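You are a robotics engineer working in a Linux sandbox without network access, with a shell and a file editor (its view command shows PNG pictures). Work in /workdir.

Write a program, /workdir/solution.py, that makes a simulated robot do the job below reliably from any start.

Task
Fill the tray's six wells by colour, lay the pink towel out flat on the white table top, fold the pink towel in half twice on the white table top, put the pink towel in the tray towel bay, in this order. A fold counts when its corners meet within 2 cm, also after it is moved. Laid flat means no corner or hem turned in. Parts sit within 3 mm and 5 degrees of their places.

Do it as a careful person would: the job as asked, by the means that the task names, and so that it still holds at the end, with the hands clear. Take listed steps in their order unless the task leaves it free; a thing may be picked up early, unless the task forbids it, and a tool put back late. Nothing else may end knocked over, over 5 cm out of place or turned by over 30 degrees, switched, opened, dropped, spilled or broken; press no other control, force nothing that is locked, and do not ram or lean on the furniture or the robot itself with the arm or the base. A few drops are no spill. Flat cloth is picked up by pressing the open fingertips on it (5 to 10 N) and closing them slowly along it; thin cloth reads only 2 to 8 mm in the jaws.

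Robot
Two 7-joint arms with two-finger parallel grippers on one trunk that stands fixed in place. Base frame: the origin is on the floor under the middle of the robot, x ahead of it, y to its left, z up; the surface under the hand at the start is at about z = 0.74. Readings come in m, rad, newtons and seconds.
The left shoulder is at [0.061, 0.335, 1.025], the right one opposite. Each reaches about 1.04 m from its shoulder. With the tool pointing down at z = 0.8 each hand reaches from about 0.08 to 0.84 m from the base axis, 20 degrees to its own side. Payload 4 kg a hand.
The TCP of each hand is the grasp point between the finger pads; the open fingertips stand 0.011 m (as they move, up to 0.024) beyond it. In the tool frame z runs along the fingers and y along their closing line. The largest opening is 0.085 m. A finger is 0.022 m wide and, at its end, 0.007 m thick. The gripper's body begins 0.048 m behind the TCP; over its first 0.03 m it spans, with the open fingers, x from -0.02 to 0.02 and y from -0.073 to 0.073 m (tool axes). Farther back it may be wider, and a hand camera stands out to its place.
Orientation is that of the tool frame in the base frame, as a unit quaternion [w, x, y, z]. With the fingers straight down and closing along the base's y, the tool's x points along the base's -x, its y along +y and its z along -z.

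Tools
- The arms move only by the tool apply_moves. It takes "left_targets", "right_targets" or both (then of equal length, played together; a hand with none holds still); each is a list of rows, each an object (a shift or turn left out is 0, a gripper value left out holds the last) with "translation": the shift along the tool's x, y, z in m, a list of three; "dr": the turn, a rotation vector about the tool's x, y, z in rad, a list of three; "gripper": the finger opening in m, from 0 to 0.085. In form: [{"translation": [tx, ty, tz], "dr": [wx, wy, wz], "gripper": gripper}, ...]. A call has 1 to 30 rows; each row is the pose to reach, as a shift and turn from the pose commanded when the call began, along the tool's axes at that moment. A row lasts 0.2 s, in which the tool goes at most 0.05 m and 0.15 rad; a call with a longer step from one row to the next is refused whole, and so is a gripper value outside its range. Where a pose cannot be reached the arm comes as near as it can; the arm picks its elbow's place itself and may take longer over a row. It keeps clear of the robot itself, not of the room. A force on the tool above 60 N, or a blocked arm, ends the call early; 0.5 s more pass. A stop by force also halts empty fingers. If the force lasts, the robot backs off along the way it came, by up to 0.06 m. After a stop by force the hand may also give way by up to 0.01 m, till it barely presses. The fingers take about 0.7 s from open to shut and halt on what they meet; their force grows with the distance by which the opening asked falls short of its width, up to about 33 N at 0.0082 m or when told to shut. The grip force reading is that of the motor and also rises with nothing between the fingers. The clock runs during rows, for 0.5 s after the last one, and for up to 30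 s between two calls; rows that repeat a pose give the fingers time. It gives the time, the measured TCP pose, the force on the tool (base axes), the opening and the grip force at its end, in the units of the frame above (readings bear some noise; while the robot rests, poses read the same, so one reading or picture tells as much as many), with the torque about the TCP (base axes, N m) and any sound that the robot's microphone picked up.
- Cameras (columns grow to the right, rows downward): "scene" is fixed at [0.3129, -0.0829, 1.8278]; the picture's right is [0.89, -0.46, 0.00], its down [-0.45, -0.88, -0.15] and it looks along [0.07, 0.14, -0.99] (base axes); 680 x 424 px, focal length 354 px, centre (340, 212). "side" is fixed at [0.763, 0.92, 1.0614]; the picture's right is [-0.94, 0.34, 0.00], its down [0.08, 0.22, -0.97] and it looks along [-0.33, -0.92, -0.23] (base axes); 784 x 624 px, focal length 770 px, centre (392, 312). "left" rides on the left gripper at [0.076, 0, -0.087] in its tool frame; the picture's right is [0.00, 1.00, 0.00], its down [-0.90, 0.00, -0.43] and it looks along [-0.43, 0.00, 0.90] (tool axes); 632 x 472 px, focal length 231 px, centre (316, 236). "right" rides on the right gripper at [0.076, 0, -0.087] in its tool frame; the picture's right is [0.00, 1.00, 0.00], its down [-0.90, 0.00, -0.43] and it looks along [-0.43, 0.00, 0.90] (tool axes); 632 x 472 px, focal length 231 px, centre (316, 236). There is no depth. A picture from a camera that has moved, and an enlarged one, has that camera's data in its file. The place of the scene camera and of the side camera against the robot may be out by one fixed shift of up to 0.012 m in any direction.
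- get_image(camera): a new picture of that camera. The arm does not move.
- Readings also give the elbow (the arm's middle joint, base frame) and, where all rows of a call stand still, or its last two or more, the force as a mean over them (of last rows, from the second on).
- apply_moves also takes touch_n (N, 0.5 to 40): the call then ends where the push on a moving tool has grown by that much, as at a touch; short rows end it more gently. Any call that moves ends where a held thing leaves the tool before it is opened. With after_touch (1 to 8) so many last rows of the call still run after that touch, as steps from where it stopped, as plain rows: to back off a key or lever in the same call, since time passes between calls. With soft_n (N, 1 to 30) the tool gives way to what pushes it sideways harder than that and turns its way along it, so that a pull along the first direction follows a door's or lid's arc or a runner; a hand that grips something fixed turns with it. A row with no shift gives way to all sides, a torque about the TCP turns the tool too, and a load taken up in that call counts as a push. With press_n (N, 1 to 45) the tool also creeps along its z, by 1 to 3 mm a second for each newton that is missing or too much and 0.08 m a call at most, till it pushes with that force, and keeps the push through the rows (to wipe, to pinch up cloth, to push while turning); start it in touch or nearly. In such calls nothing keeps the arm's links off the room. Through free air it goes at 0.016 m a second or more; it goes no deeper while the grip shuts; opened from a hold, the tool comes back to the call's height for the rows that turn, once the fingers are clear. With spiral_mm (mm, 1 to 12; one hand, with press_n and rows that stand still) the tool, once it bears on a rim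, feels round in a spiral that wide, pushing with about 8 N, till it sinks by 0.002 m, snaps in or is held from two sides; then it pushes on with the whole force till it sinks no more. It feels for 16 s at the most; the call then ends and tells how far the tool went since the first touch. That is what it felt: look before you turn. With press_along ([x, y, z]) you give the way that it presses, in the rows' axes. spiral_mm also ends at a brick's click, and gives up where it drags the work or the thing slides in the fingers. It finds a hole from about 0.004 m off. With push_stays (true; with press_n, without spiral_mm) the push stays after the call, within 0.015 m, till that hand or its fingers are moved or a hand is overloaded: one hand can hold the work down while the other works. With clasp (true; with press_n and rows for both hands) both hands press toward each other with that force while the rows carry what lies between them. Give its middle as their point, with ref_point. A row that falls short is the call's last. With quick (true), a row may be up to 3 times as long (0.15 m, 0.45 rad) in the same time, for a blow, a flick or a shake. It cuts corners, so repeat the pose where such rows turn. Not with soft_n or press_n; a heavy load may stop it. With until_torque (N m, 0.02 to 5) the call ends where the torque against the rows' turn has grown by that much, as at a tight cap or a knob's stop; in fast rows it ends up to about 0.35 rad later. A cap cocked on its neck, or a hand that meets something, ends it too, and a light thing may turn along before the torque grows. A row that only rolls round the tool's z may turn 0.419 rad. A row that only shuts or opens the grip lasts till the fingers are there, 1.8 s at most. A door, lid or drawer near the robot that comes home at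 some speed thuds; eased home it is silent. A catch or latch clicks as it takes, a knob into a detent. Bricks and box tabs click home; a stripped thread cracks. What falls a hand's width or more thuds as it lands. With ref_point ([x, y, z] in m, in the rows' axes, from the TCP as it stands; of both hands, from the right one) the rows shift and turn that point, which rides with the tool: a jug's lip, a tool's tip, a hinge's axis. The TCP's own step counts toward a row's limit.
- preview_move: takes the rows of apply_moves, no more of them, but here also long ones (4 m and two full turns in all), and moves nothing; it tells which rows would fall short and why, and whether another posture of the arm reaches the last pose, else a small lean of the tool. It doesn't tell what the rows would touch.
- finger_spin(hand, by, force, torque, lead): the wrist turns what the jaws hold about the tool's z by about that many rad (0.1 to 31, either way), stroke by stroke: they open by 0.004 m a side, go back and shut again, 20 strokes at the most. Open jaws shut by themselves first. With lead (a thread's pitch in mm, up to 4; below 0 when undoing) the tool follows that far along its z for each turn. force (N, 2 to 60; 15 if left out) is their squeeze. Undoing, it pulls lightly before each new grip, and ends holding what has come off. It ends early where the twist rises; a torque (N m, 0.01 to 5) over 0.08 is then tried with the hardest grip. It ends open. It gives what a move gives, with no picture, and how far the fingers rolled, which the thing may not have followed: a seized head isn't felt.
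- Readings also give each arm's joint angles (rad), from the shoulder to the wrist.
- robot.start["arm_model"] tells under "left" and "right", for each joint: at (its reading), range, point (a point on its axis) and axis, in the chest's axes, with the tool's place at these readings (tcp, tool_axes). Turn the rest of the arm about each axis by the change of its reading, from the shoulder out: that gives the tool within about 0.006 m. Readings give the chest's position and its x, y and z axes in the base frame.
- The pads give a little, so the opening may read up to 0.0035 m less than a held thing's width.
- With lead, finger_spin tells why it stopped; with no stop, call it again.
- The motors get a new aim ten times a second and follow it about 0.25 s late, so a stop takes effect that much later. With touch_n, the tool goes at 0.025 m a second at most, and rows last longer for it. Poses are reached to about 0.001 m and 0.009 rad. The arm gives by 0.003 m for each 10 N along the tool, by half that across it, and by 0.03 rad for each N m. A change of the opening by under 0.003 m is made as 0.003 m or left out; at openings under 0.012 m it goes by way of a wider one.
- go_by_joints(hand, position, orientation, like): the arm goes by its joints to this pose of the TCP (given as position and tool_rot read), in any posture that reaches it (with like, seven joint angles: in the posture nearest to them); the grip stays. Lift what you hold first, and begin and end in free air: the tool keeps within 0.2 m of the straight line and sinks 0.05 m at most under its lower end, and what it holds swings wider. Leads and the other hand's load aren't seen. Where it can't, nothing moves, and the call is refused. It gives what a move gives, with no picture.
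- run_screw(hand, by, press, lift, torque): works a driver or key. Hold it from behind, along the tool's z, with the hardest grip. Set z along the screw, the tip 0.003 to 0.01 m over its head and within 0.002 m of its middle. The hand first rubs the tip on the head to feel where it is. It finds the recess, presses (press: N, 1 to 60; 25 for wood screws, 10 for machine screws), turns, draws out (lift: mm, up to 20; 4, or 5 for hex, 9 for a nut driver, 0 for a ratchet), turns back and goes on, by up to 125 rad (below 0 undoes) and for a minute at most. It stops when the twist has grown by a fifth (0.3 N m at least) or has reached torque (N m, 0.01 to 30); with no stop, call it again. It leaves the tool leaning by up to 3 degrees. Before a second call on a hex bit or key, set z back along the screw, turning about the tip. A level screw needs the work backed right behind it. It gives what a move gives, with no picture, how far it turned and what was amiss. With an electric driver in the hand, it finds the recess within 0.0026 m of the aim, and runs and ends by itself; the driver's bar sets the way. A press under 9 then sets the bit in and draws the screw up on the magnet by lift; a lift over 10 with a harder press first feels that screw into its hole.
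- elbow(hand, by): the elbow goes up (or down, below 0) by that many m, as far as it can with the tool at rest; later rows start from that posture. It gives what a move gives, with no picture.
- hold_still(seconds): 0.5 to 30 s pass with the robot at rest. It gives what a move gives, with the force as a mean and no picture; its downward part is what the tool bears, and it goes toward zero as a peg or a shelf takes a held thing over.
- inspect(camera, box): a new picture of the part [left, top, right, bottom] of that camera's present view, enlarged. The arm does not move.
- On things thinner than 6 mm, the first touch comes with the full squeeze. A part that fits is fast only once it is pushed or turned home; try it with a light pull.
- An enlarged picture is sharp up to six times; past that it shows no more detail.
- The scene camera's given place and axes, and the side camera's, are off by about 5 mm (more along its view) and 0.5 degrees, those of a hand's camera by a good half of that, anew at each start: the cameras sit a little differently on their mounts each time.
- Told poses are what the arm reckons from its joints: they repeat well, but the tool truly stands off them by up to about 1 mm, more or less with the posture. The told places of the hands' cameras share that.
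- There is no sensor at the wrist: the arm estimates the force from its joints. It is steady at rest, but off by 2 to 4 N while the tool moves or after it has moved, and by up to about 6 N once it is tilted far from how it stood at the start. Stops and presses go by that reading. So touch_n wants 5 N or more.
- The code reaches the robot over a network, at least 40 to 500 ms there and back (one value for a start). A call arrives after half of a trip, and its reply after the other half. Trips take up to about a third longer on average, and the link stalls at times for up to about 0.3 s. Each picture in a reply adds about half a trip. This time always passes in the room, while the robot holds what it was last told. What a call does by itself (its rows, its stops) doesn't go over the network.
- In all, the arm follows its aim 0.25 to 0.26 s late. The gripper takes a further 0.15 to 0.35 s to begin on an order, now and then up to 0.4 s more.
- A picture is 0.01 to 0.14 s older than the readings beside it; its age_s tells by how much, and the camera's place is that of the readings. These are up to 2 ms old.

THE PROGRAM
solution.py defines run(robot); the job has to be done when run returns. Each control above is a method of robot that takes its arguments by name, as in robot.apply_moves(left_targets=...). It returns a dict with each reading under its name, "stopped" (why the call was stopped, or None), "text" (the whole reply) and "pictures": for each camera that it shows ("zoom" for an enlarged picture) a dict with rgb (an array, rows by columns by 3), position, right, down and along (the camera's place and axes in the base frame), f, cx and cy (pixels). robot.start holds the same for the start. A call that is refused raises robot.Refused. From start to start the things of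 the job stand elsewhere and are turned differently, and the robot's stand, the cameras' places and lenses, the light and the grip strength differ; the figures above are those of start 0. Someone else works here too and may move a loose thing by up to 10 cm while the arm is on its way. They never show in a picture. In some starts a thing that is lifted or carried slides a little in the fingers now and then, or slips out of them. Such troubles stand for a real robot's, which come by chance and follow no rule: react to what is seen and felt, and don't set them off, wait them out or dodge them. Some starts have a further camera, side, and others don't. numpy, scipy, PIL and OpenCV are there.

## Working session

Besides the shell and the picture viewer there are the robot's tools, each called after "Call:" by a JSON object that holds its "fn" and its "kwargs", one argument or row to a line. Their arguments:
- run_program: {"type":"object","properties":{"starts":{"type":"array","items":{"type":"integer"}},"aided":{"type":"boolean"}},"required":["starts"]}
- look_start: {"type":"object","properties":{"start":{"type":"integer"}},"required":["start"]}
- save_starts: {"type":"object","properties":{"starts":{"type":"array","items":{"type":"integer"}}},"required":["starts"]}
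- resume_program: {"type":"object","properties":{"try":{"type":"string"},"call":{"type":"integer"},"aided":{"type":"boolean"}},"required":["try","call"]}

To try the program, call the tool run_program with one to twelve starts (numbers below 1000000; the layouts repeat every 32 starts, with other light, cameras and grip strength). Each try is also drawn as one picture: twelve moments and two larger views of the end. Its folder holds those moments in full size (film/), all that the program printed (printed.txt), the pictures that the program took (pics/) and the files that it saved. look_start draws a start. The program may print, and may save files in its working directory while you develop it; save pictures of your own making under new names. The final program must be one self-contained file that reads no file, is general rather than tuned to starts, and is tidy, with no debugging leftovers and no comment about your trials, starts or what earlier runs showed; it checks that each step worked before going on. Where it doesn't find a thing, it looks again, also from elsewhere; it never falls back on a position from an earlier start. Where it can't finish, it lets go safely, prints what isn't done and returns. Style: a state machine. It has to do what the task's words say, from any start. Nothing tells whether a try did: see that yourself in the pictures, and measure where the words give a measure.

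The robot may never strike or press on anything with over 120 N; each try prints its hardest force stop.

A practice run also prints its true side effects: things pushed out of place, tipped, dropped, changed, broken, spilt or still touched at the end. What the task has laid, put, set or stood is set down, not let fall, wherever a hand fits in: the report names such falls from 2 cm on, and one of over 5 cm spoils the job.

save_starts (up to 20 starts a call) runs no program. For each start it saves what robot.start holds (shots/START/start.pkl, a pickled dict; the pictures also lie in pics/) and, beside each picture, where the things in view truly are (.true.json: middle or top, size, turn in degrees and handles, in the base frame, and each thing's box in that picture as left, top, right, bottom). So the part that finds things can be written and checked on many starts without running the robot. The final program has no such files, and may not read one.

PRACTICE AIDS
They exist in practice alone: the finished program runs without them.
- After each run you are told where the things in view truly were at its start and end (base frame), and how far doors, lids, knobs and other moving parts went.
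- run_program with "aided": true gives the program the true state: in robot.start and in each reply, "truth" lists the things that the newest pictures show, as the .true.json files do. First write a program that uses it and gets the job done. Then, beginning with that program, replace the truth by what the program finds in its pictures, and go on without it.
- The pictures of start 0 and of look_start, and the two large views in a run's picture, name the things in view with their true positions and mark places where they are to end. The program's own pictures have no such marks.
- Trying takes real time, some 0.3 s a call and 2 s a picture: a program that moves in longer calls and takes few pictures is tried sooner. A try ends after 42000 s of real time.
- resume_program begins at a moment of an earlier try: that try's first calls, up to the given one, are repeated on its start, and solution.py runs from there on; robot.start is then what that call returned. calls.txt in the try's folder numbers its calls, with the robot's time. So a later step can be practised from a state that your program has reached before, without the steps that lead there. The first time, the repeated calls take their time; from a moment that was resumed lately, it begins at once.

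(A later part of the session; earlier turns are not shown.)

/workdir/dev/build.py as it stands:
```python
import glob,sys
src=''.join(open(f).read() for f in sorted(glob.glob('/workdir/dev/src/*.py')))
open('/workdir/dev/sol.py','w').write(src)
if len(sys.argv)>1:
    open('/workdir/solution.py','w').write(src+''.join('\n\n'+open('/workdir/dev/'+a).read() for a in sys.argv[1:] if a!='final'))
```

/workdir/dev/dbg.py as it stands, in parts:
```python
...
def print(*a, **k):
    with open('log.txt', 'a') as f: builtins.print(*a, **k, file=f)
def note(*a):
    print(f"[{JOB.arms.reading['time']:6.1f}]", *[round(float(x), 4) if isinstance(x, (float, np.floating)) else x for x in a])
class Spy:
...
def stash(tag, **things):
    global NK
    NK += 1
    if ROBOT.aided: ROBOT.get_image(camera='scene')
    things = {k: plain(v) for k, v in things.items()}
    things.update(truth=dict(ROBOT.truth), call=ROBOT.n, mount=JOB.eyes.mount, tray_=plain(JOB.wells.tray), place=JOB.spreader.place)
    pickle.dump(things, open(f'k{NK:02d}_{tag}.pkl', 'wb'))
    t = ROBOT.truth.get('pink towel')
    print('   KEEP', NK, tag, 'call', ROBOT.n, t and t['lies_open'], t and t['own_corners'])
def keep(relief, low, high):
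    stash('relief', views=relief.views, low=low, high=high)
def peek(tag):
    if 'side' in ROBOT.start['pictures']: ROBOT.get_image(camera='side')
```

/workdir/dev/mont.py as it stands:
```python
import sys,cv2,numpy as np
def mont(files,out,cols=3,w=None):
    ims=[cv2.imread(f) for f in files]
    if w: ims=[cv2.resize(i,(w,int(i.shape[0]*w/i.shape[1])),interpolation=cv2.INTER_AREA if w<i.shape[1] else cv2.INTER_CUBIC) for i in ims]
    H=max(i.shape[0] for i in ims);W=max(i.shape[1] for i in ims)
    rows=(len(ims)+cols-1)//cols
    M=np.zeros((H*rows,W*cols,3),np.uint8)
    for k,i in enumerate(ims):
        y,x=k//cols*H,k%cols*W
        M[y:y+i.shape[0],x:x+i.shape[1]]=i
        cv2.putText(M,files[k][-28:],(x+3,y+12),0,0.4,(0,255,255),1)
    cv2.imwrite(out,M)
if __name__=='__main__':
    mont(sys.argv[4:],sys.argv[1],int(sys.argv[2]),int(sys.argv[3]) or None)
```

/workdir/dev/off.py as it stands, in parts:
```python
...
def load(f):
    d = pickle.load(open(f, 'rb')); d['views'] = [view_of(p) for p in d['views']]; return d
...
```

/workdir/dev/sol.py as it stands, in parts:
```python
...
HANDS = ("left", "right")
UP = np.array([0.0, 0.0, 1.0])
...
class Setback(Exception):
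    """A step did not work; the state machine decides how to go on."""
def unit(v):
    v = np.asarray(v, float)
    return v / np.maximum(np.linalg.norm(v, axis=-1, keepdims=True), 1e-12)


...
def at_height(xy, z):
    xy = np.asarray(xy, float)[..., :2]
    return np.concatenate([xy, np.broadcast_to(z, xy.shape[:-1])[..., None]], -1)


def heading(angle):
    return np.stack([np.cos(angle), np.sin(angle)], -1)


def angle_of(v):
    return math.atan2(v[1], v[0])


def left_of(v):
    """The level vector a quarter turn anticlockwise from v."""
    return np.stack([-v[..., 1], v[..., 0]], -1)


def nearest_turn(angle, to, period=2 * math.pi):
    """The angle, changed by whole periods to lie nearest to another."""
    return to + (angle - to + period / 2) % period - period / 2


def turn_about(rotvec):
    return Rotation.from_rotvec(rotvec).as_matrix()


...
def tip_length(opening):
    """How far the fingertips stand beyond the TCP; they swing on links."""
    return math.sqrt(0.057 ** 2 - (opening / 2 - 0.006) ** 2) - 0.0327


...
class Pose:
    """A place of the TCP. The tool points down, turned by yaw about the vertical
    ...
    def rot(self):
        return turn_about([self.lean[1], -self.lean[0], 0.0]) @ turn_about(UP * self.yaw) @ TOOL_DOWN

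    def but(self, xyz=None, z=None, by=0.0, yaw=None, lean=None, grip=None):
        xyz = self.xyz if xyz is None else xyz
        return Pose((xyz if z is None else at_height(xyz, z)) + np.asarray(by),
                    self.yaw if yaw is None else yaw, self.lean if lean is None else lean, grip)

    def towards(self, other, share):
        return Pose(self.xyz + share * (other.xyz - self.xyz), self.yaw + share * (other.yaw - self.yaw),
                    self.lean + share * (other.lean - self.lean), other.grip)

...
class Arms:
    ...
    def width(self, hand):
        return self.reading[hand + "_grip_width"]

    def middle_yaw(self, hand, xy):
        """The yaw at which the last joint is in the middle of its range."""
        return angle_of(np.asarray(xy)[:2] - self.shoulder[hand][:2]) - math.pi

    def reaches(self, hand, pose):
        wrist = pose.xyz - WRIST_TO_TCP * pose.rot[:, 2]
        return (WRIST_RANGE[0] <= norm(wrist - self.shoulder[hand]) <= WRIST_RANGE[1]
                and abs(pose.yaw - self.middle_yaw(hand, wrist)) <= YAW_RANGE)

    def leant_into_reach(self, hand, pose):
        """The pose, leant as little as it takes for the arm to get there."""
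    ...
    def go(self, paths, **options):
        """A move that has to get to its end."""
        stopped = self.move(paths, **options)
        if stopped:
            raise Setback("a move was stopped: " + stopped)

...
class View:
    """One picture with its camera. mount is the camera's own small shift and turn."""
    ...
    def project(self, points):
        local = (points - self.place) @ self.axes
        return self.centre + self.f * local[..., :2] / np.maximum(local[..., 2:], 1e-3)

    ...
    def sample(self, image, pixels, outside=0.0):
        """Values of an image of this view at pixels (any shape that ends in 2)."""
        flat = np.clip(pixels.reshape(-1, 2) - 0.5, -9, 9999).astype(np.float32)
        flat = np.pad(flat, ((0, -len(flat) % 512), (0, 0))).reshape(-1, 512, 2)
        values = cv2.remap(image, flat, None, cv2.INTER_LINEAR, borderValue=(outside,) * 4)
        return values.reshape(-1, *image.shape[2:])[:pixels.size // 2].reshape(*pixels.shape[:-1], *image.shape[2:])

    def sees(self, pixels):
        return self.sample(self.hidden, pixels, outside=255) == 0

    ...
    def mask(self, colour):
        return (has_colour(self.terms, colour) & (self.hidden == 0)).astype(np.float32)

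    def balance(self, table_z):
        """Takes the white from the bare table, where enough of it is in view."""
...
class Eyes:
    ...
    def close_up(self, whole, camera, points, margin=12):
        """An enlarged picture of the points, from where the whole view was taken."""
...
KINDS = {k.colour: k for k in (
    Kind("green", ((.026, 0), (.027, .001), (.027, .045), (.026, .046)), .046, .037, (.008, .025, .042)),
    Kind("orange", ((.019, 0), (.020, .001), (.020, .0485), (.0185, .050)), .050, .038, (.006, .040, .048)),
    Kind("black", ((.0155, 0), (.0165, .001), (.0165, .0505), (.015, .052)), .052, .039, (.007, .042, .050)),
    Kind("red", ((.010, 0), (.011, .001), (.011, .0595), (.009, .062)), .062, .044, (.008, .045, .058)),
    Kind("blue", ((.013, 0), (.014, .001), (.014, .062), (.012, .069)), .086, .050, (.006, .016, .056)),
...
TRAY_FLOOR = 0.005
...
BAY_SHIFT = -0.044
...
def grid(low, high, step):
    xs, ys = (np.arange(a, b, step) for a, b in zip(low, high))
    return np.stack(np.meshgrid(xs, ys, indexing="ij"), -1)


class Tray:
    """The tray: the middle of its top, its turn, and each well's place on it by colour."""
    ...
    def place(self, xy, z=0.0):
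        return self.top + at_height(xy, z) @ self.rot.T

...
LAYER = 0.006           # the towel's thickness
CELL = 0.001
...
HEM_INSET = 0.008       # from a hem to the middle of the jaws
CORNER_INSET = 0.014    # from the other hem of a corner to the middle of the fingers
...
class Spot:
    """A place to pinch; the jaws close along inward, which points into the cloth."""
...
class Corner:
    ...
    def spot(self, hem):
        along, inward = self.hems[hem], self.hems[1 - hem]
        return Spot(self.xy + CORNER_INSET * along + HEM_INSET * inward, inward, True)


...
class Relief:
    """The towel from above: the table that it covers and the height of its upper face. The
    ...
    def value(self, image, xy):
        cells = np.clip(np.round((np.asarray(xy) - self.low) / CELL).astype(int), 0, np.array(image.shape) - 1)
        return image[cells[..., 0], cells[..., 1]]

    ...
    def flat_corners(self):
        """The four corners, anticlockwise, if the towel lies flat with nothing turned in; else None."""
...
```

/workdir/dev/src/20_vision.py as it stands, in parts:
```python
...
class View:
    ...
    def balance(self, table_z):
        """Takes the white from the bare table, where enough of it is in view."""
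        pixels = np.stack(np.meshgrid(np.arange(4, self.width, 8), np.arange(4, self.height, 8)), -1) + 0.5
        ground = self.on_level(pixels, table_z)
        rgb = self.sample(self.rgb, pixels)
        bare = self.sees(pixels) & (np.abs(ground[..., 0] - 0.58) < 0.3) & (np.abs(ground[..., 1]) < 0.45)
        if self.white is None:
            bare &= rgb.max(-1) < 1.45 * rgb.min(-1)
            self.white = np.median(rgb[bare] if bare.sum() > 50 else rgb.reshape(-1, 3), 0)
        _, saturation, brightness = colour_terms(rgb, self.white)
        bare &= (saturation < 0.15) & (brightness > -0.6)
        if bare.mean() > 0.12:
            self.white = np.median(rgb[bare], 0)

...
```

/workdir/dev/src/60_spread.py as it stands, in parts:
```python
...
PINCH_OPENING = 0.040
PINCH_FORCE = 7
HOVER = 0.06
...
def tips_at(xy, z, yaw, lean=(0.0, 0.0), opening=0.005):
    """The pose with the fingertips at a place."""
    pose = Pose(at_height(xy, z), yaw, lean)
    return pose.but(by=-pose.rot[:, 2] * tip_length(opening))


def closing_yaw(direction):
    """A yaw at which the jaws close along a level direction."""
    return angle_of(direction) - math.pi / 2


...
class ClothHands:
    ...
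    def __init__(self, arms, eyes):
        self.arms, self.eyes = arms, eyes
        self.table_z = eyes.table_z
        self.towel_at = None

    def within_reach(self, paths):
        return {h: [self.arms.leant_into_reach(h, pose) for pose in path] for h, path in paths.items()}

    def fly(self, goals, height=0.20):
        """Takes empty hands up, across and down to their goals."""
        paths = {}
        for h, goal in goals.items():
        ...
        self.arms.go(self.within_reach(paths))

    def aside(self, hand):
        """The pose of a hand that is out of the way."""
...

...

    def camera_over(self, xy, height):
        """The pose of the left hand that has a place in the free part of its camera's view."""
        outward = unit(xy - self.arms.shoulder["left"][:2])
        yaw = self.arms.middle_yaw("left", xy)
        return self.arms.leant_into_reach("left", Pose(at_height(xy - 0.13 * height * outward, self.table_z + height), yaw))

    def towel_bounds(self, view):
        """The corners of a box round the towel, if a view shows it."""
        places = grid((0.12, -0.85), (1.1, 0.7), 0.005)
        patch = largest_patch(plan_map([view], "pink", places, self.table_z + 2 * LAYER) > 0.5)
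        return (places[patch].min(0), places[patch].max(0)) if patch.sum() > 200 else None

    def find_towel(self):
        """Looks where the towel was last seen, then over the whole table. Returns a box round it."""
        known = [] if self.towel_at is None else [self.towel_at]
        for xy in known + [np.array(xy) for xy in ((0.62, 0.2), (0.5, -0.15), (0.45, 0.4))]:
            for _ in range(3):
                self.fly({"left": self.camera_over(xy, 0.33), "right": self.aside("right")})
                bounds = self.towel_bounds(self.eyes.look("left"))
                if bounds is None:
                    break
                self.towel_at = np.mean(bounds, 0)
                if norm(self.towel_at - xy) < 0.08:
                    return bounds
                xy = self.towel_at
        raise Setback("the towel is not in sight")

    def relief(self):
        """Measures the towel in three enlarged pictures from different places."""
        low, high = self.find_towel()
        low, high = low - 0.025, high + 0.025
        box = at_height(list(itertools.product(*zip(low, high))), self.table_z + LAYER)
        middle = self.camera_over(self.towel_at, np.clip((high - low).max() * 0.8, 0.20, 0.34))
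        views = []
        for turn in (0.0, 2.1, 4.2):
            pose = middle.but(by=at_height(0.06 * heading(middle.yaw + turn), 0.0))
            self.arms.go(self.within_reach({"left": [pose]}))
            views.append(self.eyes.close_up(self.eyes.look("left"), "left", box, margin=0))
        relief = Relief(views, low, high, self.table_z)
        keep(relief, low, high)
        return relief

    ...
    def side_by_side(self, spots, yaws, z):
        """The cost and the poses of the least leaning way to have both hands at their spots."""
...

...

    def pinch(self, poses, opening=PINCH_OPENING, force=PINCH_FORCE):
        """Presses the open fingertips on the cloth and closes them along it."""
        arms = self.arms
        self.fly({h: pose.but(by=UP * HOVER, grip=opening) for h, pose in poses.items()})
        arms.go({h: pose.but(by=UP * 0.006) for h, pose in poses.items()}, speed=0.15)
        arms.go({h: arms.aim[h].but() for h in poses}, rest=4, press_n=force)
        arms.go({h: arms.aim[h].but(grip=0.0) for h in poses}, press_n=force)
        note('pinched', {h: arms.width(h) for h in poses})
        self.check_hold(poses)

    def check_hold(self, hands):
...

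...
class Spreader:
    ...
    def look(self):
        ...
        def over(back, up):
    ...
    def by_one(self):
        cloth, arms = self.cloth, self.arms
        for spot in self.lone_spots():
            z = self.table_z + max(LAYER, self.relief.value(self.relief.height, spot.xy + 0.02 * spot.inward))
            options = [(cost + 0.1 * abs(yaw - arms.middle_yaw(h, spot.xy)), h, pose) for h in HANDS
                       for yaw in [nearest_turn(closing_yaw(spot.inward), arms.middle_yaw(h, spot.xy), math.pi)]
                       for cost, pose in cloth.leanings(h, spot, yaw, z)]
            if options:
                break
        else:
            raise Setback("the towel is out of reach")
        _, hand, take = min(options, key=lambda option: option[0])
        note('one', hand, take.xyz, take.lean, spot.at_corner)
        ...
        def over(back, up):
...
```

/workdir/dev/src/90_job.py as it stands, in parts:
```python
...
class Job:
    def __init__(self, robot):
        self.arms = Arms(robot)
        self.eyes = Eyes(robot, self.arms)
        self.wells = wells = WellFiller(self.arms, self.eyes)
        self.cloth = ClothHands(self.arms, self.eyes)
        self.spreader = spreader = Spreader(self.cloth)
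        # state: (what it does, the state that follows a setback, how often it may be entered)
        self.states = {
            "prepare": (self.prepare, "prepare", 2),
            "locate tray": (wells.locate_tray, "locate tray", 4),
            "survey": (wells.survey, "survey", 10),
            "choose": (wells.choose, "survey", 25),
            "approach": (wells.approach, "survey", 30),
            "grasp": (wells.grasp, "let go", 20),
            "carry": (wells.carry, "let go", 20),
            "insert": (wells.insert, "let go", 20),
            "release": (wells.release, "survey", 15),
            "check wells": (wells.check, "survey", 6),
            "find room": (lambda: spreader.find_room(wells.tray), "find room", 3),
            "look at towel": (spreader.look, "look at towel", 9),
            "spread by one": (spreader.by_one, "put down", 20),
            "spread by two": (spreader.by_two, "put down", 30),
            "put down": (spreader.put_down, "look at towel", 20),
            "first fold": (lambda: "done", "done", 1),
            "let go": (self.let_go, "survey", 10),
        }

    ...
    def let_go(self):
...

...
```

View /workdir/dev/m1.png

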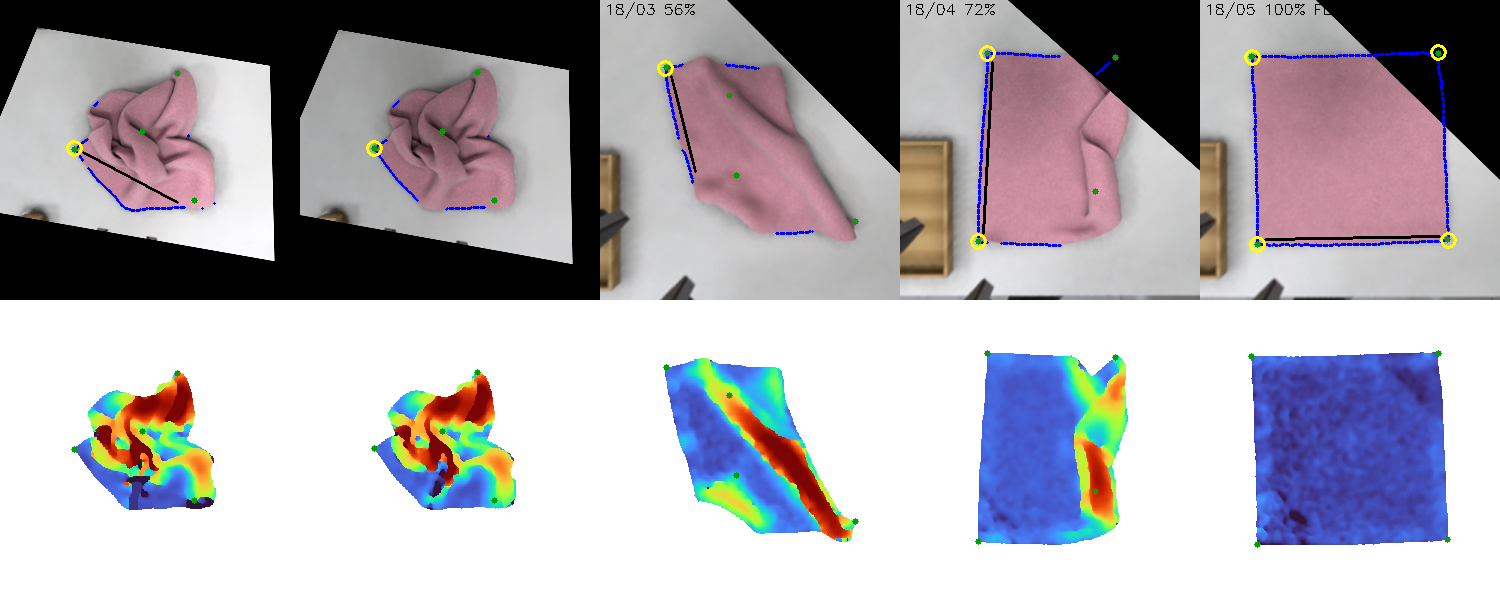

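```bash
cd /workdir/dev
grep -l "arc" e1[3-7].py; cat e14.py | head -40; grep -v "^[a-z]* t " ../runs/015_start18/log.txt | cut -c1-150 | uniq | head -14;  grep "^[a-z]* t " ../runs/015_start18/log.txt | cut -c1-170 | head
```

```text
e14.py
def gaps(tag):
    c = own(); print(tag, 'gaps', (c[3] - c[0]).round(3), (c[2] - c[1]).round(3))
def run(robot):
    setup(robot)
    snap('flat', 'scene')
    c = own()
    along = unit((c[3] - c[2])[:2]); inw = left_of(along)
    xy = {'left': c[3][:2] + 0.008 * inw - 0.014 * along, 'right': c[2][:2] + 0.008 * inw + 0.014 * along}
    to = {'left': c[0][:2] - 0.010 * inw - 0.014 * along, 'right': c[1][:2] - 0.010 * inw + 0.014 * along}
    P = {h: tips_at(xy[h], 0.746, yaw_for(h, xy[h], inw)) for h in HANDS}
    pinch(P, steps=1); own('pinched')
    def arc(h, s):
        return P[h].but(xyz=at_height(xy[h] + (to[h] - xy[h]) * (1 - math.cos(s * math.pi)) / 2, 0.768 + 0.010 * s + 0.11 * math.sin(s * math.pi)))
    A.go({h: [arc(h, k / 12) for k in range(1, 9)] for h in HANDS}, speed=0.2)
    snap('mid', 'side', (0.45, -0.1, 0.8), 0.16)
    A.go({h: [arc(h, k / 12) for k in range(9, 13)] for h in HANDS}, speed=0.2); say('over')
    snap('over', 'side', (0.42, -0.05, 0.76), 0.12); gaps('held')
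    snap('over', 'left'); snap('over', 'right')
    A.move({h: A.aim[h].but(grip=0.04) for h in HANDS})
    snap('open', 'side', (0.42, -0.05, 0.76), 0.12); gaps('open')
    park()
    snap('free', 'scene', None, 0.2)
    snap('free', 'side', (0.42, -0.05, 0.76), 0.12); gaps('free')
flat own [[0.336, 0.046, 0.743], [0.323, -0.263, 0.743], [0.634, -0.28, 0.744], [0.649, 0.036, 0.747]] open 1.0 top 0.747 sides [0.309 0.311 0.316 0.3
pinched own [[0.354, 0.051, 0.743], [0.335, -0.262, 0.743], [0.626, -0.278, 0.745], [0.643, 0.025, 0.763]] open 0.97 top 0.763 sides [0.314 0.291 0.30
mid own [[0.355, 0.051, 0.743], [0.335, -0.262, 0.743], [0.405, -0.267, 0.842], [0.419, 0.035, 0.859]] open 0.51 top 0.859 sides [0.314 0.121 0.303 0.
over own [[0.356, 0.052, 0.743], [0.34, -0.265, 0.743], [0.332, -0.263, 0.756], [0.345, 0.036, 0.772]] open 0.5 top 0.772 sides [0.317 0.015 0.3   0.0
held gaps [-0.011 -0.016  0.029] [-0.008  0.002  0.013]
over own [[0.356, 0.052, 0.743], [0.34, -0.265, 0.743], [0.332, -0.263, 0.756], [0.345, 0.036, 0.772]] open 0.51 top 0.772 sides [0.317 0.015 0.3   0.
open own [[0.356, 0.052, 0.743], [0.337, -0.264, 0.743], [0.318, -0.258, 0.768], [0.331, 0.039, 0.778]] open 0.54 top 0.778 sides [0.317 0.032 0.297 0
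open gaps [-0.025 -0.013  0.035] [-0.019  0.006  0.025]
free own [[0.356, 0.052, 0.743], [0.337, -0.264, 0.743], [0.31, -0.263, 0.743], [0.313, 0.049, 0.743]] open 0.56 top 0.76 sides [0.317 0.027 0.312 0.0
free gaps [-0.043 -0.003  0.   ] [-0.027  0.001  0.   ]
pressed t 282.4 | l [0.6407, 0.0216, 0.7658] F[-1.3, -0.4, 6.5] w0.0413 g1.7 | r [0.6273, -0.2652, 0.7655] F[0.5, 0.0, 6.2] w0.0408 g1.0 
closed t 283.8 | l [0.6415, 0.0201, 0.7689] F[1.5, -2.4, 5.8] w0.008 g24.9 | r [0.627, -0.2644, 0.767] F[-2.9, 0.5, 8.9] w0.0027 g25.3 
over t 287.6 | l [0.3441, 0.031, 0.7776] F[-0.2, -2.1, 0.0] w0.004 g25.2 | r [0.3332, -0.2504, 0.7785] F[1.8, 0.2, 0.1] w0.0027 g24.5 
```

```bash
cd /workdir/dev; python3 - <<'EOF'
p='src/60_spread.py'; s=open(p).read()
a=s.index('    def camera_over'); b=s.index('    def towel_bounds')
s=s[:a]+'''    def facing(self, xy, distance, leans=((0.0, 0.0),)):
        """Poses of the left hand that have a place in the middle of what its camera sees past the
        fingers, one for each lean, and leant further all alike if the arm's reach calls for it."""
        outward = unit(xy - self.arms.shoulder["left"][:2])
        yaw = nearest_turn(math.pi, self.arms.middle_yaw("left", xy))
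        for extra in sorted(np.arange(-0.4, 0.9, 0.04), key=abs):
            poses = [Pose(at_height(xy, self.table_z), yaw, lean + extra * outward) for lean in leans]
            poses = [pose.but(by=-pose.rot @ [0.076 - 0.09 * distance, 0.0, distance - 0.087]) for pose in poses]
            if all(self.arms.reaches("left", pose) for pose in poses):
                return poses
        raise Setback("the left hand cannot look at the towel")

'''+s[b:]
s=s.replace('''self.fly({"left": self.camera_over(xy, 0.33), "right"''','''self.fly({"left": self.facing(xy, 0.44)[0], "right"''')
a=s.index('        middle = self.camera_over'); b=s.index('            views.append(self.eyes.close_up(self.eyes.look("left"), "left", box')
s=s[:a]+'''        distance = np.clip(1.15 * (high - low).max(), 0.28, 0.44)
        views = []
        for pose in self.facing(self.towel_at, distance, 0.15 * heading(np.radians([0, 120, 240]))):
            self.arms.go({"left": pose})
'''+s[b:]
s=s.replace('''        arms.go({h: arms.aim[h].but() for h in poses}, rest=4, press_n=force)
''','''        for _ in range(4):
            arms.go({h: arms.aim[h].but() for h in poses}, rest=4, press_n=force)
            if all(arms.reading[h + "_force"][2] > force / 2 for h in poses):
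                break
''')
s=s.replace('''            z = self.table_z + max(LAYER, self.relief.value(self.relief.height, spot.xy + 0.02 * spot.inward))
''','''            jaws = spot.xy + np.outer(np.linspace(0, 0.024, 9), spot.inward)
            z = self.table_z + max(LAYER, np.median(self.relief.value(self.relief.height, jaws)))
''')
s=s.replace('''    def pinch(self, poses, opening=PINCH_OPENING, force=PINCH_FORCE):
        """Presses the open fingertips on the cloth and closes them along it."""
        arms = self.arms
        self.fly({h: pose.but(by=UP * HOVER, grip=opening) for h, pose in poses.items()})
''','''    def displacement(self, hand, relief, xy, reach):
        """How far the towel's outline round a place seems to be from where the relief has it."""
        half, z = 0.035, self.table_z + LAYER / 2
        patch = relief.value(relief.covered, grid(xy - half, xy + half, CELL)).astype(np.float32)
        places = at_height(grid(xy - half - reach, xy + half + reach, CELL), z)
        view = self.eyes.close_up(self.eyes.look(hand), hand, places[::20, ::20])
        pixels = view.project(places)
        shown, seen = view.sample(view.mask("pink"), pixels), view.sees(pixels).astype(np.float32)
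        misses = (cv2.matchTemplate(seen - shown, patch, cv2.TM_CCORR) + cv2.matchTemplate(shown, 1 - patch, cv2.TM_CCORR)
                  + 0.1 * cv2.matchTemplate(1 - seen, np.ones_like(patch), cv2.TM_CCORR)) / patch.size
        offset = np.array(np.unravel_index(misses.argmin(), misses.shape)) * CELL - reach
        note('displacement', hand, offset * 1000, misses.min(), seen.mean())
        if misses.min() > 0.1 or np.abs(offset).max() > reach - 2 * CELL:
            raise Setback("the towel is not where it was")
        return offset

    def pinch(self, poses, opening=PINCH_OPENING, force=PINCH_FORCE):
        """Presses the open fingertips on the cloth and closes them along it."""
        arms = self.arms
        self.fly({h: pose.but(by=UP * HOVER, grip=opening) for h, pose in poses.items()})
''')
s=s.replace("        self.towel_at = None\n","        self.towel_at = None\n        self.latest = None          # the latest relief\n")
s=s.replace('''        relief = Relief(views, low, high, self.table_z)
        keep(relief, low, high)
        return relief''','''        self.latest = Relief(views, low, high, self.table_z)
        keep(self.latest, low, high)
        return self.latest''')
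open(p,'w').write(s)
p='src/90_job.py'; s=open(p).read()
s=s.replace('''        # state: (what''','''        self.folder = folder = Folder(self.cloth)
        # state: (what''')
s=s.replace('''"first fold": (lambda: "done", "done", 1),''','''"first fold": (folder.first_fold, "put down", 6),
            "check first fold": (folder.check_first, "look at towel", 6),
            "second fold": (folder.second_fold, "put down", 6),
            "check second fold": (folder.check_second, "look at towel", 6),
            "stow": (lambda: folder.stow(wells.tray), "put down", 6),
            "check bay": (folder.check_bay, "done", 6),''')
open(p,'w').write(s)
EOF
cat > src/70_fold.py <<'EOF'


# ------------------------------------------------------------------ folding and stowing the towel

# In the second fold the inner layer goes round a smaller bend than the outer one and ends up
# further out. The first fold is laid askew, so that each end of the towel takes half of that.
FAN = math.pi * LAYER
SKEW = FAN / 2
END_INSET, END_OPENING = 0.030, 0.044       # the pinch on two layers
STACK_INSET, STACK_OPENING = 0.035, 0.050   # the pinch on four layers
SIDE_INSET = 0.050
FOUR_LAYERS = 0.0125


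def arc(start, end, apex, shares):
    """Places on the way of a hem that is turned over; lower than a half circle, so the cloth stays slack."""
    shares = np.asarray(shares)[:, None]
    return start + (end - start) * (1 - np.cos(shares * math.pi)) / 2 + UP * apex * np.sin(shares * math.pi)


class Folder:
    """The states that fold the towel and put it in the bay."""

    def __init__(self, cloth):
        self.cloth, self.arms = cloth, cloth.arms
        self.table_z = cloth.table_z
        self.under = self.over = None   # the corners of the first fold's layers, by side
        self.stack = self.to_left = self.to_far = None

    def first_fold(self):
        """Both hands take the far corners and lay them on the near ones."""
        cloth, arms, relief = self.cloth, self.arms, self.cloth.latest
        corners = relief.flat_corners()
        corners = np.roll(corners, -np.argmax(corners @ [1, -1]), 0)
        far, near = {"right": corners[0], "left": corners[1]}, {"left": corners[2], "right": corners[3]}
        to_left = unit(far["left"] - far["right"] + near["left"] - near["right"])
        to_far = -left_of(to_left)
        sides = dict(zip(HANDS, (1, -1)))
        spots = {h: Spot(far[h] - HEM_INSET * to_far - side * CORNER_INSET * to_left, -to_far) for h, side in sides.items()}
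        yaws = {h: nearest_turn(closing_yaw(to_far), arms.middle_yaw(h, relief.middle), math.pi) for h in HANDS}
        take = cloth.side_by_side(spots, yaws, self.table_z + LAYER)[1]
        if take is None:
            raise Setback("the far corners are out of reach")
        top = {h: arms.leant_into_reach(h, tips_at((spots[h].xy + near[h]) / 2, self.table_z + 0.125, yaws[h])) for h in HANDS}
        cloth.fly({h: top[h].but(grip=PINCH_OPENING) for h in HANDS})
        before = {h: cloth.displacement(h, relief, near[h], 0.012) for h in HANDS}
        cloth.pinch(take)
        tell('pinched1')
        rise = {h: arc(arms.aim[h].xyz, at_height(2 * top[h].xyz - arms.aim[h].xyz, arms.aim[h].xyz[2]),
                       top[h].xyz[2] - arms.aim[h].xyz[2], np.arange(1, 6) / 12) for h in HANDS}
        arms.go(cloth.within_reach({h: [take[h].towards(top[h], k / 6).but(xyz=xyz) for k, xyz in enumerate(rise[h], 1)] + [top[h]]
                                    for h in HANDS}), speed=0.2, rest=1)
        cloth.check_hold(HANDS)
        drawn = {h: cloth.displacement(h, relief, near[h], 0.036) - before[h] for h in HANDS}
        tell('top1')
        self.under = {h: near[h] + drawn[h] for h in HANDS}
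        self.over = {h: self.under[h] - SKEW * (to_left + side * to_far) for h, side in sides.items()}
        ends = {h: self.over[h] - side * CORNER_INSET * to_left + (drawn[h] @ to_far + HEM_INSET + 0.004) * to_far
                for h, side in sides.items()}
        note('fold1', 'drawn', drawn, 'under', self.under, 'over', self.over, 'ends', ends)
        paths = {}
        for h in HANDS:
            end = tips_at(ends[h], self.table_z + 0.014, yaws[h])
            fall = arc(at_height(2 * top[h].xyz - end.xyz, end.xyz[2]), end.xyz, top[h].xyz[2] - end.xyz[2], np.arange(7, 13) / 12)
            paths[h] = [end.but(xyz=xyz) for xyz in fall]
        arms.go(cloth.within_reach(paths), speed=0.2)
        cloth.check_hold(HANDS)
        tell('held1')
        cloth.let_go(HANDS)
        self.to_left, self.to_far = to_left, to_far
        cloth.towel_at = relief.middle - 0.07 * to_far
        return "check first fold"

    def check_first(self):
        self.cloth.relief()
        return "second fold"

    def second_fold(self):
        """The right hand takes the left end and lays it on the right end."""
        cloth, arms, relief = self.cloth, self.arms, self.cloth.latest
        left, right = ((self.under[h] + self.over[h]) / 2 for h in HANDS)
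        to_left, to_far = self.to_left, self.to_far
        start = left - END_INSET * to_left + SIDE_INSET * to_far
        yaw = nearest_turn(closing_yaw(to_left), arms.middle_yaw("right", relief.middle), math.pi)
        take = arms.leant_into_reach("right", tips_at(start, self.table_z + 2 * LAYER, yaw, opening=END_OPENING))
        top = tips_at(start - 0.125 * to_left, self.table_z + 0.125, yaw)
        cloth.fly({"left": cloth.aside("left"), "right": top.but(grip=END_OPENING)})
        before = cloth.displacement("right", relief, right, 0.012)
        cloth.pinch({"right": take}, END_OPENING)
        tell('pinched2')
        now = arms.aim["right"]
        rise = arc(now.xyz, at_height(2 * top.xyz - now.xyz, now.xyz[2]), top.xyz[2] - now.xyz[2], np.arange(1, 7) / 12)
        arms.go(cloth.within_reach({"right": [now.towards(top, k / 6).but(xyz=xyz) for k, xyz in enumerate(rise, 1)]}), speed=0.2, rest=1)
        cloth.check_hold(["right"])
        drawn = cloth.displacement("right", relief, right, 0.036) - before
        tell('top2')
        self.stack = right + drawn
        end = at_height(self.stack + SIDE_INSET * to_far + (END_INSET + drawn @ to_left + 0.017) * to_left, self.table_z + 0.035)
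        note('fold2', 'drawn', drawn, 'stack', self.stack, 'start', start, 'end', end)
        tips = top.xyz - UP * tip_length(0.005)
        fall = arc(at_height(2 * tips - end, end[2]), end, tips[2] - end[2], np.arange(7, 13) / 12)
        arms.go({"right": [tips_at(xyz, xyz[2], yaw, min(1.0, k / 5) * 0.96 * to_left) for k, xyz in enumerate(fall, 1)]}, speed=0.2)
        cloth.check_hold(["right"])
        tell('held2')
        arms.go({"right": arms.aim["right"].but(by=UP * 0.004, grip=0.030)})
        now = arms.aim["right"]
        arms.go({"right": [now.but(by=-0.05 * now.rot[:, 2]), tips_at(end[:2] - 0.1 * to_left, self.table_z + 0.18, yaw)]})
        cloth.towel_at = self.stack + 0.075 * (to_left + to_far)
        return "check second fold"

    def check_second(self):
        self.cloth.relief()
        return "stow"

    def stow(self, tray):
        """The left hand takes all four layers next to the corners and draws the packet down into the bay."""
        cloth, arms, relief = self.cloth, self.arms, self.cloth.latest
        start = self.stack + STACK_INSET * self.to_left + SIDE_INSET * self.to_far
        yaw = nearest_turn(closing_yaw(self.to_left), arms.middle_yaw("left", start), math.pi)
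        take = arms.leant_into_reach("left", tips_at(start, self.table_z + 4 * LAYER, yaw, opening=STACK_OPENING))
        cloth.pinch({"left": take}, STACK_OPENING, 8)
        if arms.width("left") < FOUR_LAYERS:
            raise Setback("the pinch has not caught all four layers")
        trail = tray.rot[:2, 1]
        turn = nearest_turn(angle_of(trail) - angle_of(self.to_left), 0)
        end = tray.place([0.0, BAY_SHIFT])[:2] + (turn_about(UP * turn) @ at_height(start - relief.middle, 0.0))[:2] + 0.015 * trail
        floor = self.table_z + TRAY_FLOOR
        lift = [tips_at(start + d * self.to_left, self.table_z + z, yaw) for d, z in ((0.03, 0.08), (0.07, 0.175))]
        lay = [tips_at(end + d * trail, floor + z, yaw + turn) for d, z in ((0.09, 0.17), (0.09, 0.118), (0.057, 0.089), (0.012, 0.06), (-0.012, 0.047), (0.0, 0.012))]
        arms.go(cloth.within_reach({"left": lift + [lift[-1].towards(lay[0], k / 4) for k in range(1, 5)]}), speed=0.18, rest=2)
        cloth.check_hold(["left"])
        tell('carried')
        arms.go(cloth.within_reach({"left": lay[1:]}), speed=0.12)
        arms.go({"left": arms.aim["left"].but(grip=STACK_OPENING)}, press_n=5)
        arms.go(cloth.within_reach({"left": [arms.aim["left"].but(by=UP * 0.08)]}))
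        cloth.towel_at = tray.place([0.0, BAY_SHIFT])[:2]
        return "check bay"

    def check_bay(self):
        self.cloth.relief()
        return "done"
EOF
cat >> dbg.py <<'EOF'
def tell(tag):
    if ROBOT.aided:
        ROBOT.get_image(camera='scene'); peek(tag)
        r = JOB.arms.reading
        print('   TELL', tag, ROBOT.n, ROBOT.truth['pink towel']['own_corners'], [r[h + '_position'] for h in HANDS], [r[h + '_grip_width'] for h in HANDS])
def revive(path):
    d = pickle.load(open(path, 'rb'))
    JOB.eyes.mount.update(d['mount']); JOB.wells.tray = Tray(**d['tray_']); JOB.spreader.place = d['place']
    JOB.wells.seated = {c: np.eye(3) for c in KINDS}
    for h in HANDS: JOB.arms.opening[h] = JOB.arms.width(h)
    for k, v in d.get('folder', {}).items(): setattr(JOB.folder, k, v)
    if 'low' in d:
        views = []
        for p in d['views']:
            v = View(p, p['white']); v.hidden = np.unpackbits(p['hidden'])[:v.height * v.width].reshape(v.height, v.width) * np.uint8(255); views.append(v)
        JOB.cloth.latest = Relief(views, d['low'], d['high'], 0.74); JOB.cloth.towel_at = JOB.cloth.latest.middle
EOF
sed -i "s/place=JOB.spreader.place)/place=JOB.spreader.place, folder={k: v for k, v in vars(JOB.folder).items() if k not in ('cloth', 'arms')})/" dbg.py
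cat > res.sh <<'EOF'
# usage: res.sh run kNN state  -> builds a resume program, prints the call number
f=$(ls /workdir/runs/$1/$2_*.pkl)
cat > /workdir/dev/r2.py <<EOT
def run(robot):
    global JOB, ROBOT
    ROBOT = Spy(robot)
    JOB = Job(ROBOT)
    revive('$f')
    $4
    JOB.run('$3')
    print('calls', ROBOT.n)
EOT
cd /workdir/dev; python3 build.py dbg.py r2.py
EOF
bash res.sh 030_start18 k05 'look at towel'; head -2 ../runs/030_start18/calls.txt; tail -2 ../runs/030_start18/calls.txt
```

```text
1 7.9 s go_by_joints
2 15.9 s go_by_joints
218 288.0 s inspect
219 288.5 s get_image
```

Call:
{"fn": "resume_program", "kwargs": {
  "try": "030_start18",
  "call": 219,
  "aided": true
}}

```text
start 18: the program ran to its end; ended at 391 s after 115 calls; force stops 0; side effects: none; picture: runs/031_start18/film.png
truly, at the start (base frame, m): green mask cup middle [0.57, 0.319, 0.763], turned -73.0 degrees; orange scrub pot middle [0.599, 0.221, 0.765], turned -73.0 degrees; blue toner flask middle [0.617, 0.027, 0.783], turned -94.0 degrees; black charcoal tub middle [0.512, 0.017, 0.766], turned 38.0 degrees; red balm stick middle [0.565, 0.097, 0.771], turned 84.0 degrees; purple face roller middle [0.81, 0.39, 0.796], turned 39.0 degrees; pink towel middle [0.79, 0.198, 0.759], its own corners [[0.803, 0.211, 0.743], [0.9, 0.153, 0.748], [0.688, 0.125, 0.743], [0.773, 0.325, 0.744]], 36% lying open; white table top top [0.608, -0.256, 0.74], turned 90.0 degrees; tray towel bay top [0.39, 0.225, 0.745], turned 90.0 degrees; roller holder middle [0.648, 0.393, 0.753], turned -90.0 degrees; facial tray middle [0.39, 0.269, 0.752], turned -90.0 degrees
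truly, at the end (base frame, m): green mask cup middle [0.463, 0.373, 0.768], turned -74.0 degrees; orange scrub pot middle [0.402, 0.392, 0.77], turned -44.0 degrees; blue toner flask middle [0.36, 0.35, 0.788], turned -93.0 degrees; black charcoal tub middle [0.305, 0.366, 0.771], turned 68.0 degrees; red balm stick middle [0.341, 0.398, 0.776], turned 144.0 degrees; purple face roller middle [0.411, 0.344, 0.801], turned 0.0 degrees; pink towel middle [0.49, -0.089, 0.743], its own corners [[0.649, -0.237, 0.749], [0.339, -0.253, 0.747], [0.331, 0.064, 0.743], [0.644, 0.074, 0.746]], 100% lying open; white table top top [0.608, -0.256, 0.74], turned 90.0 degrees; tray towel bay top [0.39, 0.224, 0.745], turned 90.0 degrees; folded grey t-shirt middle [0.462, -0.79, 0.769], turned -89.0 degrees; folded grey t-shirt middle [0.479, -0.785, 0.749], turned -91.0 degrees
```

```bash
cd /workdir/dev; d=$(ls -d ../runs/[0-9]*_start* | sort | tail -1); cut -c1-330 $d/log.txt | grep -v '==' | head -60; python3 off.py 380 b $d
```

```text
   KEEP 1 relief call 12 1.0 [[0.649, -0.237, 0.749], [0.339, -0.253, 0.747], [0.331, 0.064, 0.743], [0.644, 0.074, 0.746]]
[ 297.0] relief [ 0.488  -0.0903] area 0.0998 corners 4 flat True
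[ 304.7] displacement left [-1.  1.] 0.0043 1.0
[ 304.7] displacement right [-12.  12.] 0.2659 0.9942
first fold: the towel is not where it was
   KEEP 2 relief call 30 1.0 [[0.649, -0.237, 0.749], [0.339, -0.253, 0.747], [0.331, 0.064, 0.743], [0.644, 0.074, 0.746]]
[ 315.7] relief [ 0.4879 -0.0903] area 0.0997 corners 4 flat True
[ 321.5] displacement left [-1.  2.] 0.0046 1.0
[ 321.5] displacement right [-1. 12.] 0.2533 0.9779
first fold: the towel is not where it was
   KEEP 3 relief call 47 1.0 [[0.649, -0.237, 0.749], [0.339, -0.253, 0.747], [0.331, 0.064, 0.743], [0.644, 0.074, 0.746]]
[ 331.2] relief [ 0.4879 -0.0903] area 0.0998 corners 4 flat True
[ 336.2] displacement left [0. 1.] 0.0008 1.0
[ 336.2] displacement right [ 5. 12.] 0.2605 0.9875
first fold: the towel is not where it was
   KEEP 4 relief call 64 1.0 [[0.649, -0.237, 0.749], [0.339, -0.253, 0.747], [0.331, 0.064, 0.743], [0.644, 0.074, 0.746]]
[ 346.0] relief [ 0.4879 -0.0902] area 0.0996 corners 4 flat True
[ 351.2] displacement left [-1.  1.] 0.0043 1.0
[ 351.2] displacement right [-12.  12.] 0.2463 0.9828
first fold: the towel is not where it was
   KEEP 5 relief call 81 1.0 [[0.649, -0.237, 0.749], [0.339, -0.253, 0.747], [0.331, 0.064, 0.743], [0.644, 0.074, 0.746]]
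[ 361.0] relief [ 0.4879 -0.0903] area 0.0998 corners 4 flat True
[ 366.2] displacement left [-1.  1.] 0.0032 1.0
[ 366.2] displacement right [-12.  12.] 0.2469 0.9946
first fold: the towel is not where it was
   KEEP 6 relief call 98 1.0 [[0.649, -0.237, 0.749], [0.339, -0.253, 0.747], [0.331, 0.064, 0.743], [0.644, 0.074, 0.746]]
[ 375.8] relief [ 0.4878 -0.0902] area 0.0997 corners 4 flat True
[ 381.0] displacement left [-1.  1.] 0.0012 1.0
[ 381.0] displacement right [-12.  12.] 0.2555 0.982
first fold: the towel is not where it was
   KEEP 7 relief call 115 1.0 [[0.649, -0.237, 0.749], [0.339, -0.253, 0.747], [0.331, 0.064, 0.743], [0.644, 0.074, 0.746]]
[ 390.5] relief [ 0.4881 -0.0903] area 0.0999 corners 4 flat True
given up in first fold
calls 115
```

View /workdir/dev/m1.png

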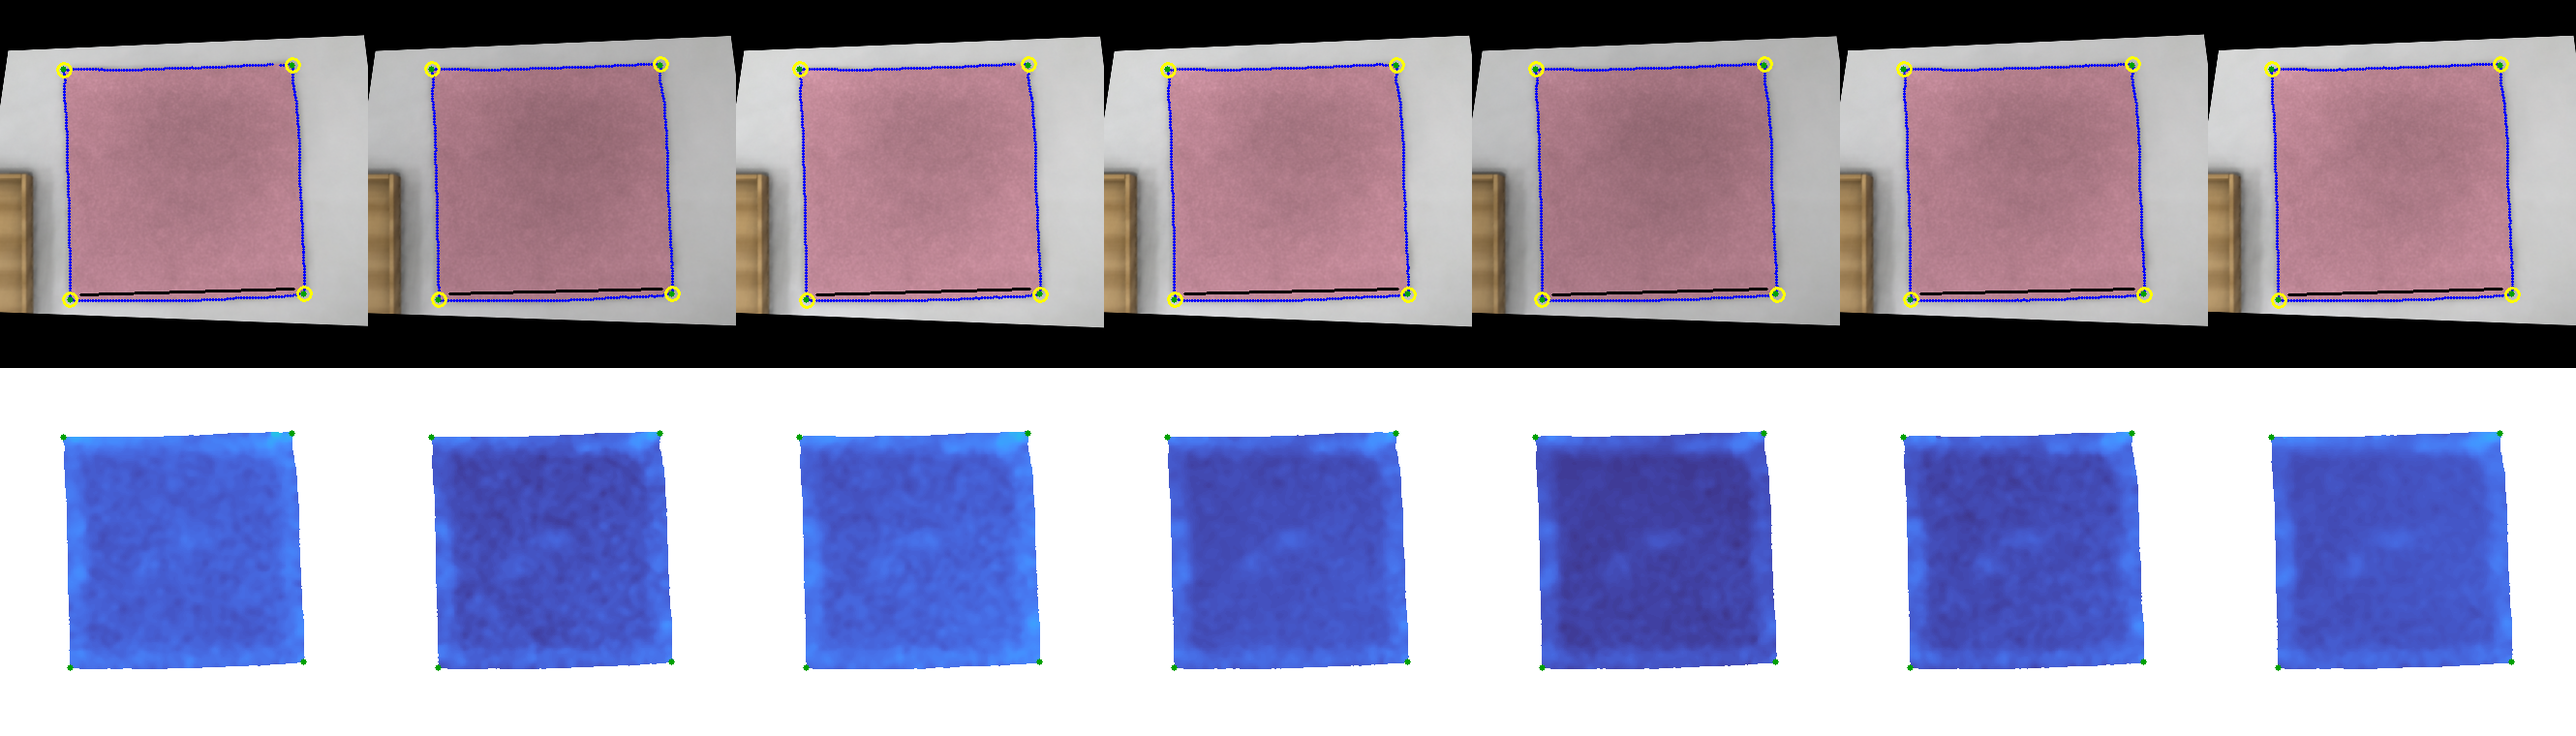

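```bash
cd /workdir/dev; cat util.py | head -20; python3 - <<'EOF'
from sol import *
import json, glob
from PIL import Image
f=sorted(glob.glob('../runs/031_start18/pics/*_right.png'))[0]
p=json.load(open(f[:-4]+'.json')); p['rgb']=np.array(Image.open(f).convert('RGB'))
v=View(p,None); v.balance(.74); print(f, v.white, v.rgb[20,20], v.rgb[150,316], v.mask('pink').mean())
EOF
python3 mont.py m1.png 2 400 $(ls ../runs/031_start18/pics/*_right.png | head -1) $(ls ../runs/031_start18/pics/*_left.png | sed -n 5p)
```

```text
import json,cv2,numpy as np,pickle,glob
np.set_printoptions(precision=4,suppress=True,linewidth=200)
def load(p):
    p=p.replace('.png','')
    d=json.load(open(p+'.json'))
    d={k:(np.array(v) if isinstance(v,list) else v) for k,v in d.items()}
    d['rgb']=cv2.imread(p+'.png')[...,::-1].copy()
    return d
def proj(c,P):
    d=np.asarray(P)-c['position']; z=d@c['along']
    return np.stack([c['cx']+c['f']*(d@c['right'])/z,c['cy']+c['f']*(d@c['down'])/z],-1)
def rect(c,x0,x1,y0,y1,z,res):
    xs=np.arange(x1,x0,-res);ys=np.arange(y1,y0,-res)
    X,Y=np.meshgrid(xs,ys,indexing='ij')
    uv=proj(c,np.stack([X,Y,X*0+z],-1)).astype(np.float32)-0.5
    return cv2.remap(c['rgb'],uv[...,0],uv[...,1],cv2.INTER_LINEAR)
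def save(n,rgb): cv2.imwrite(n,np.ascontiguousarray(rgb[...,::-1]))
../runs/031_start18/pics/273_right.png [132.70685  96.01304 104.24845] [138.6781  141.3105  139.65993] [131.88853   95.174126 102.93104 ] 0.0
```

View /workdir/dev/m1.png

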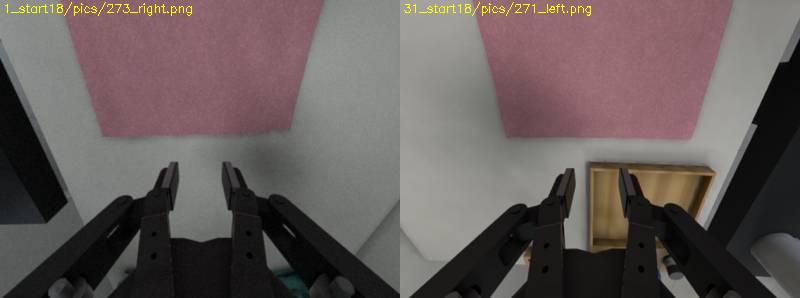

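```bash
cd /workdir/dev; python3 - <<'EOF'
p='src/20_vision.py'; s=open(p).read()
s=s.replace('''            bare &= rgb.max(-1) < 1.45 * rgb.min(-1)
            self.white = np.median(rgb[bare] if bare.sum() > 50 else rgb.reshape(-1, 3), 0)
''','''            pale = bare & (rgb.max(-1) < 1.45 * rgb.min(-1))
            pale = rgb[pale] if pale.sum() > 50 else rgb.reshape(-1, 3)
            redness = np.log((pale[:, 0] + 2) / (pale[:, 1] + 2))
            self.white = np.median(pale[redness < np.percentile(redness, 15) + 0.1], 0)
''')
open(p,'w').write(s)
EOF
bash res.sh 030_start18 k05 'look at towel'
```

```text
(no output)
```

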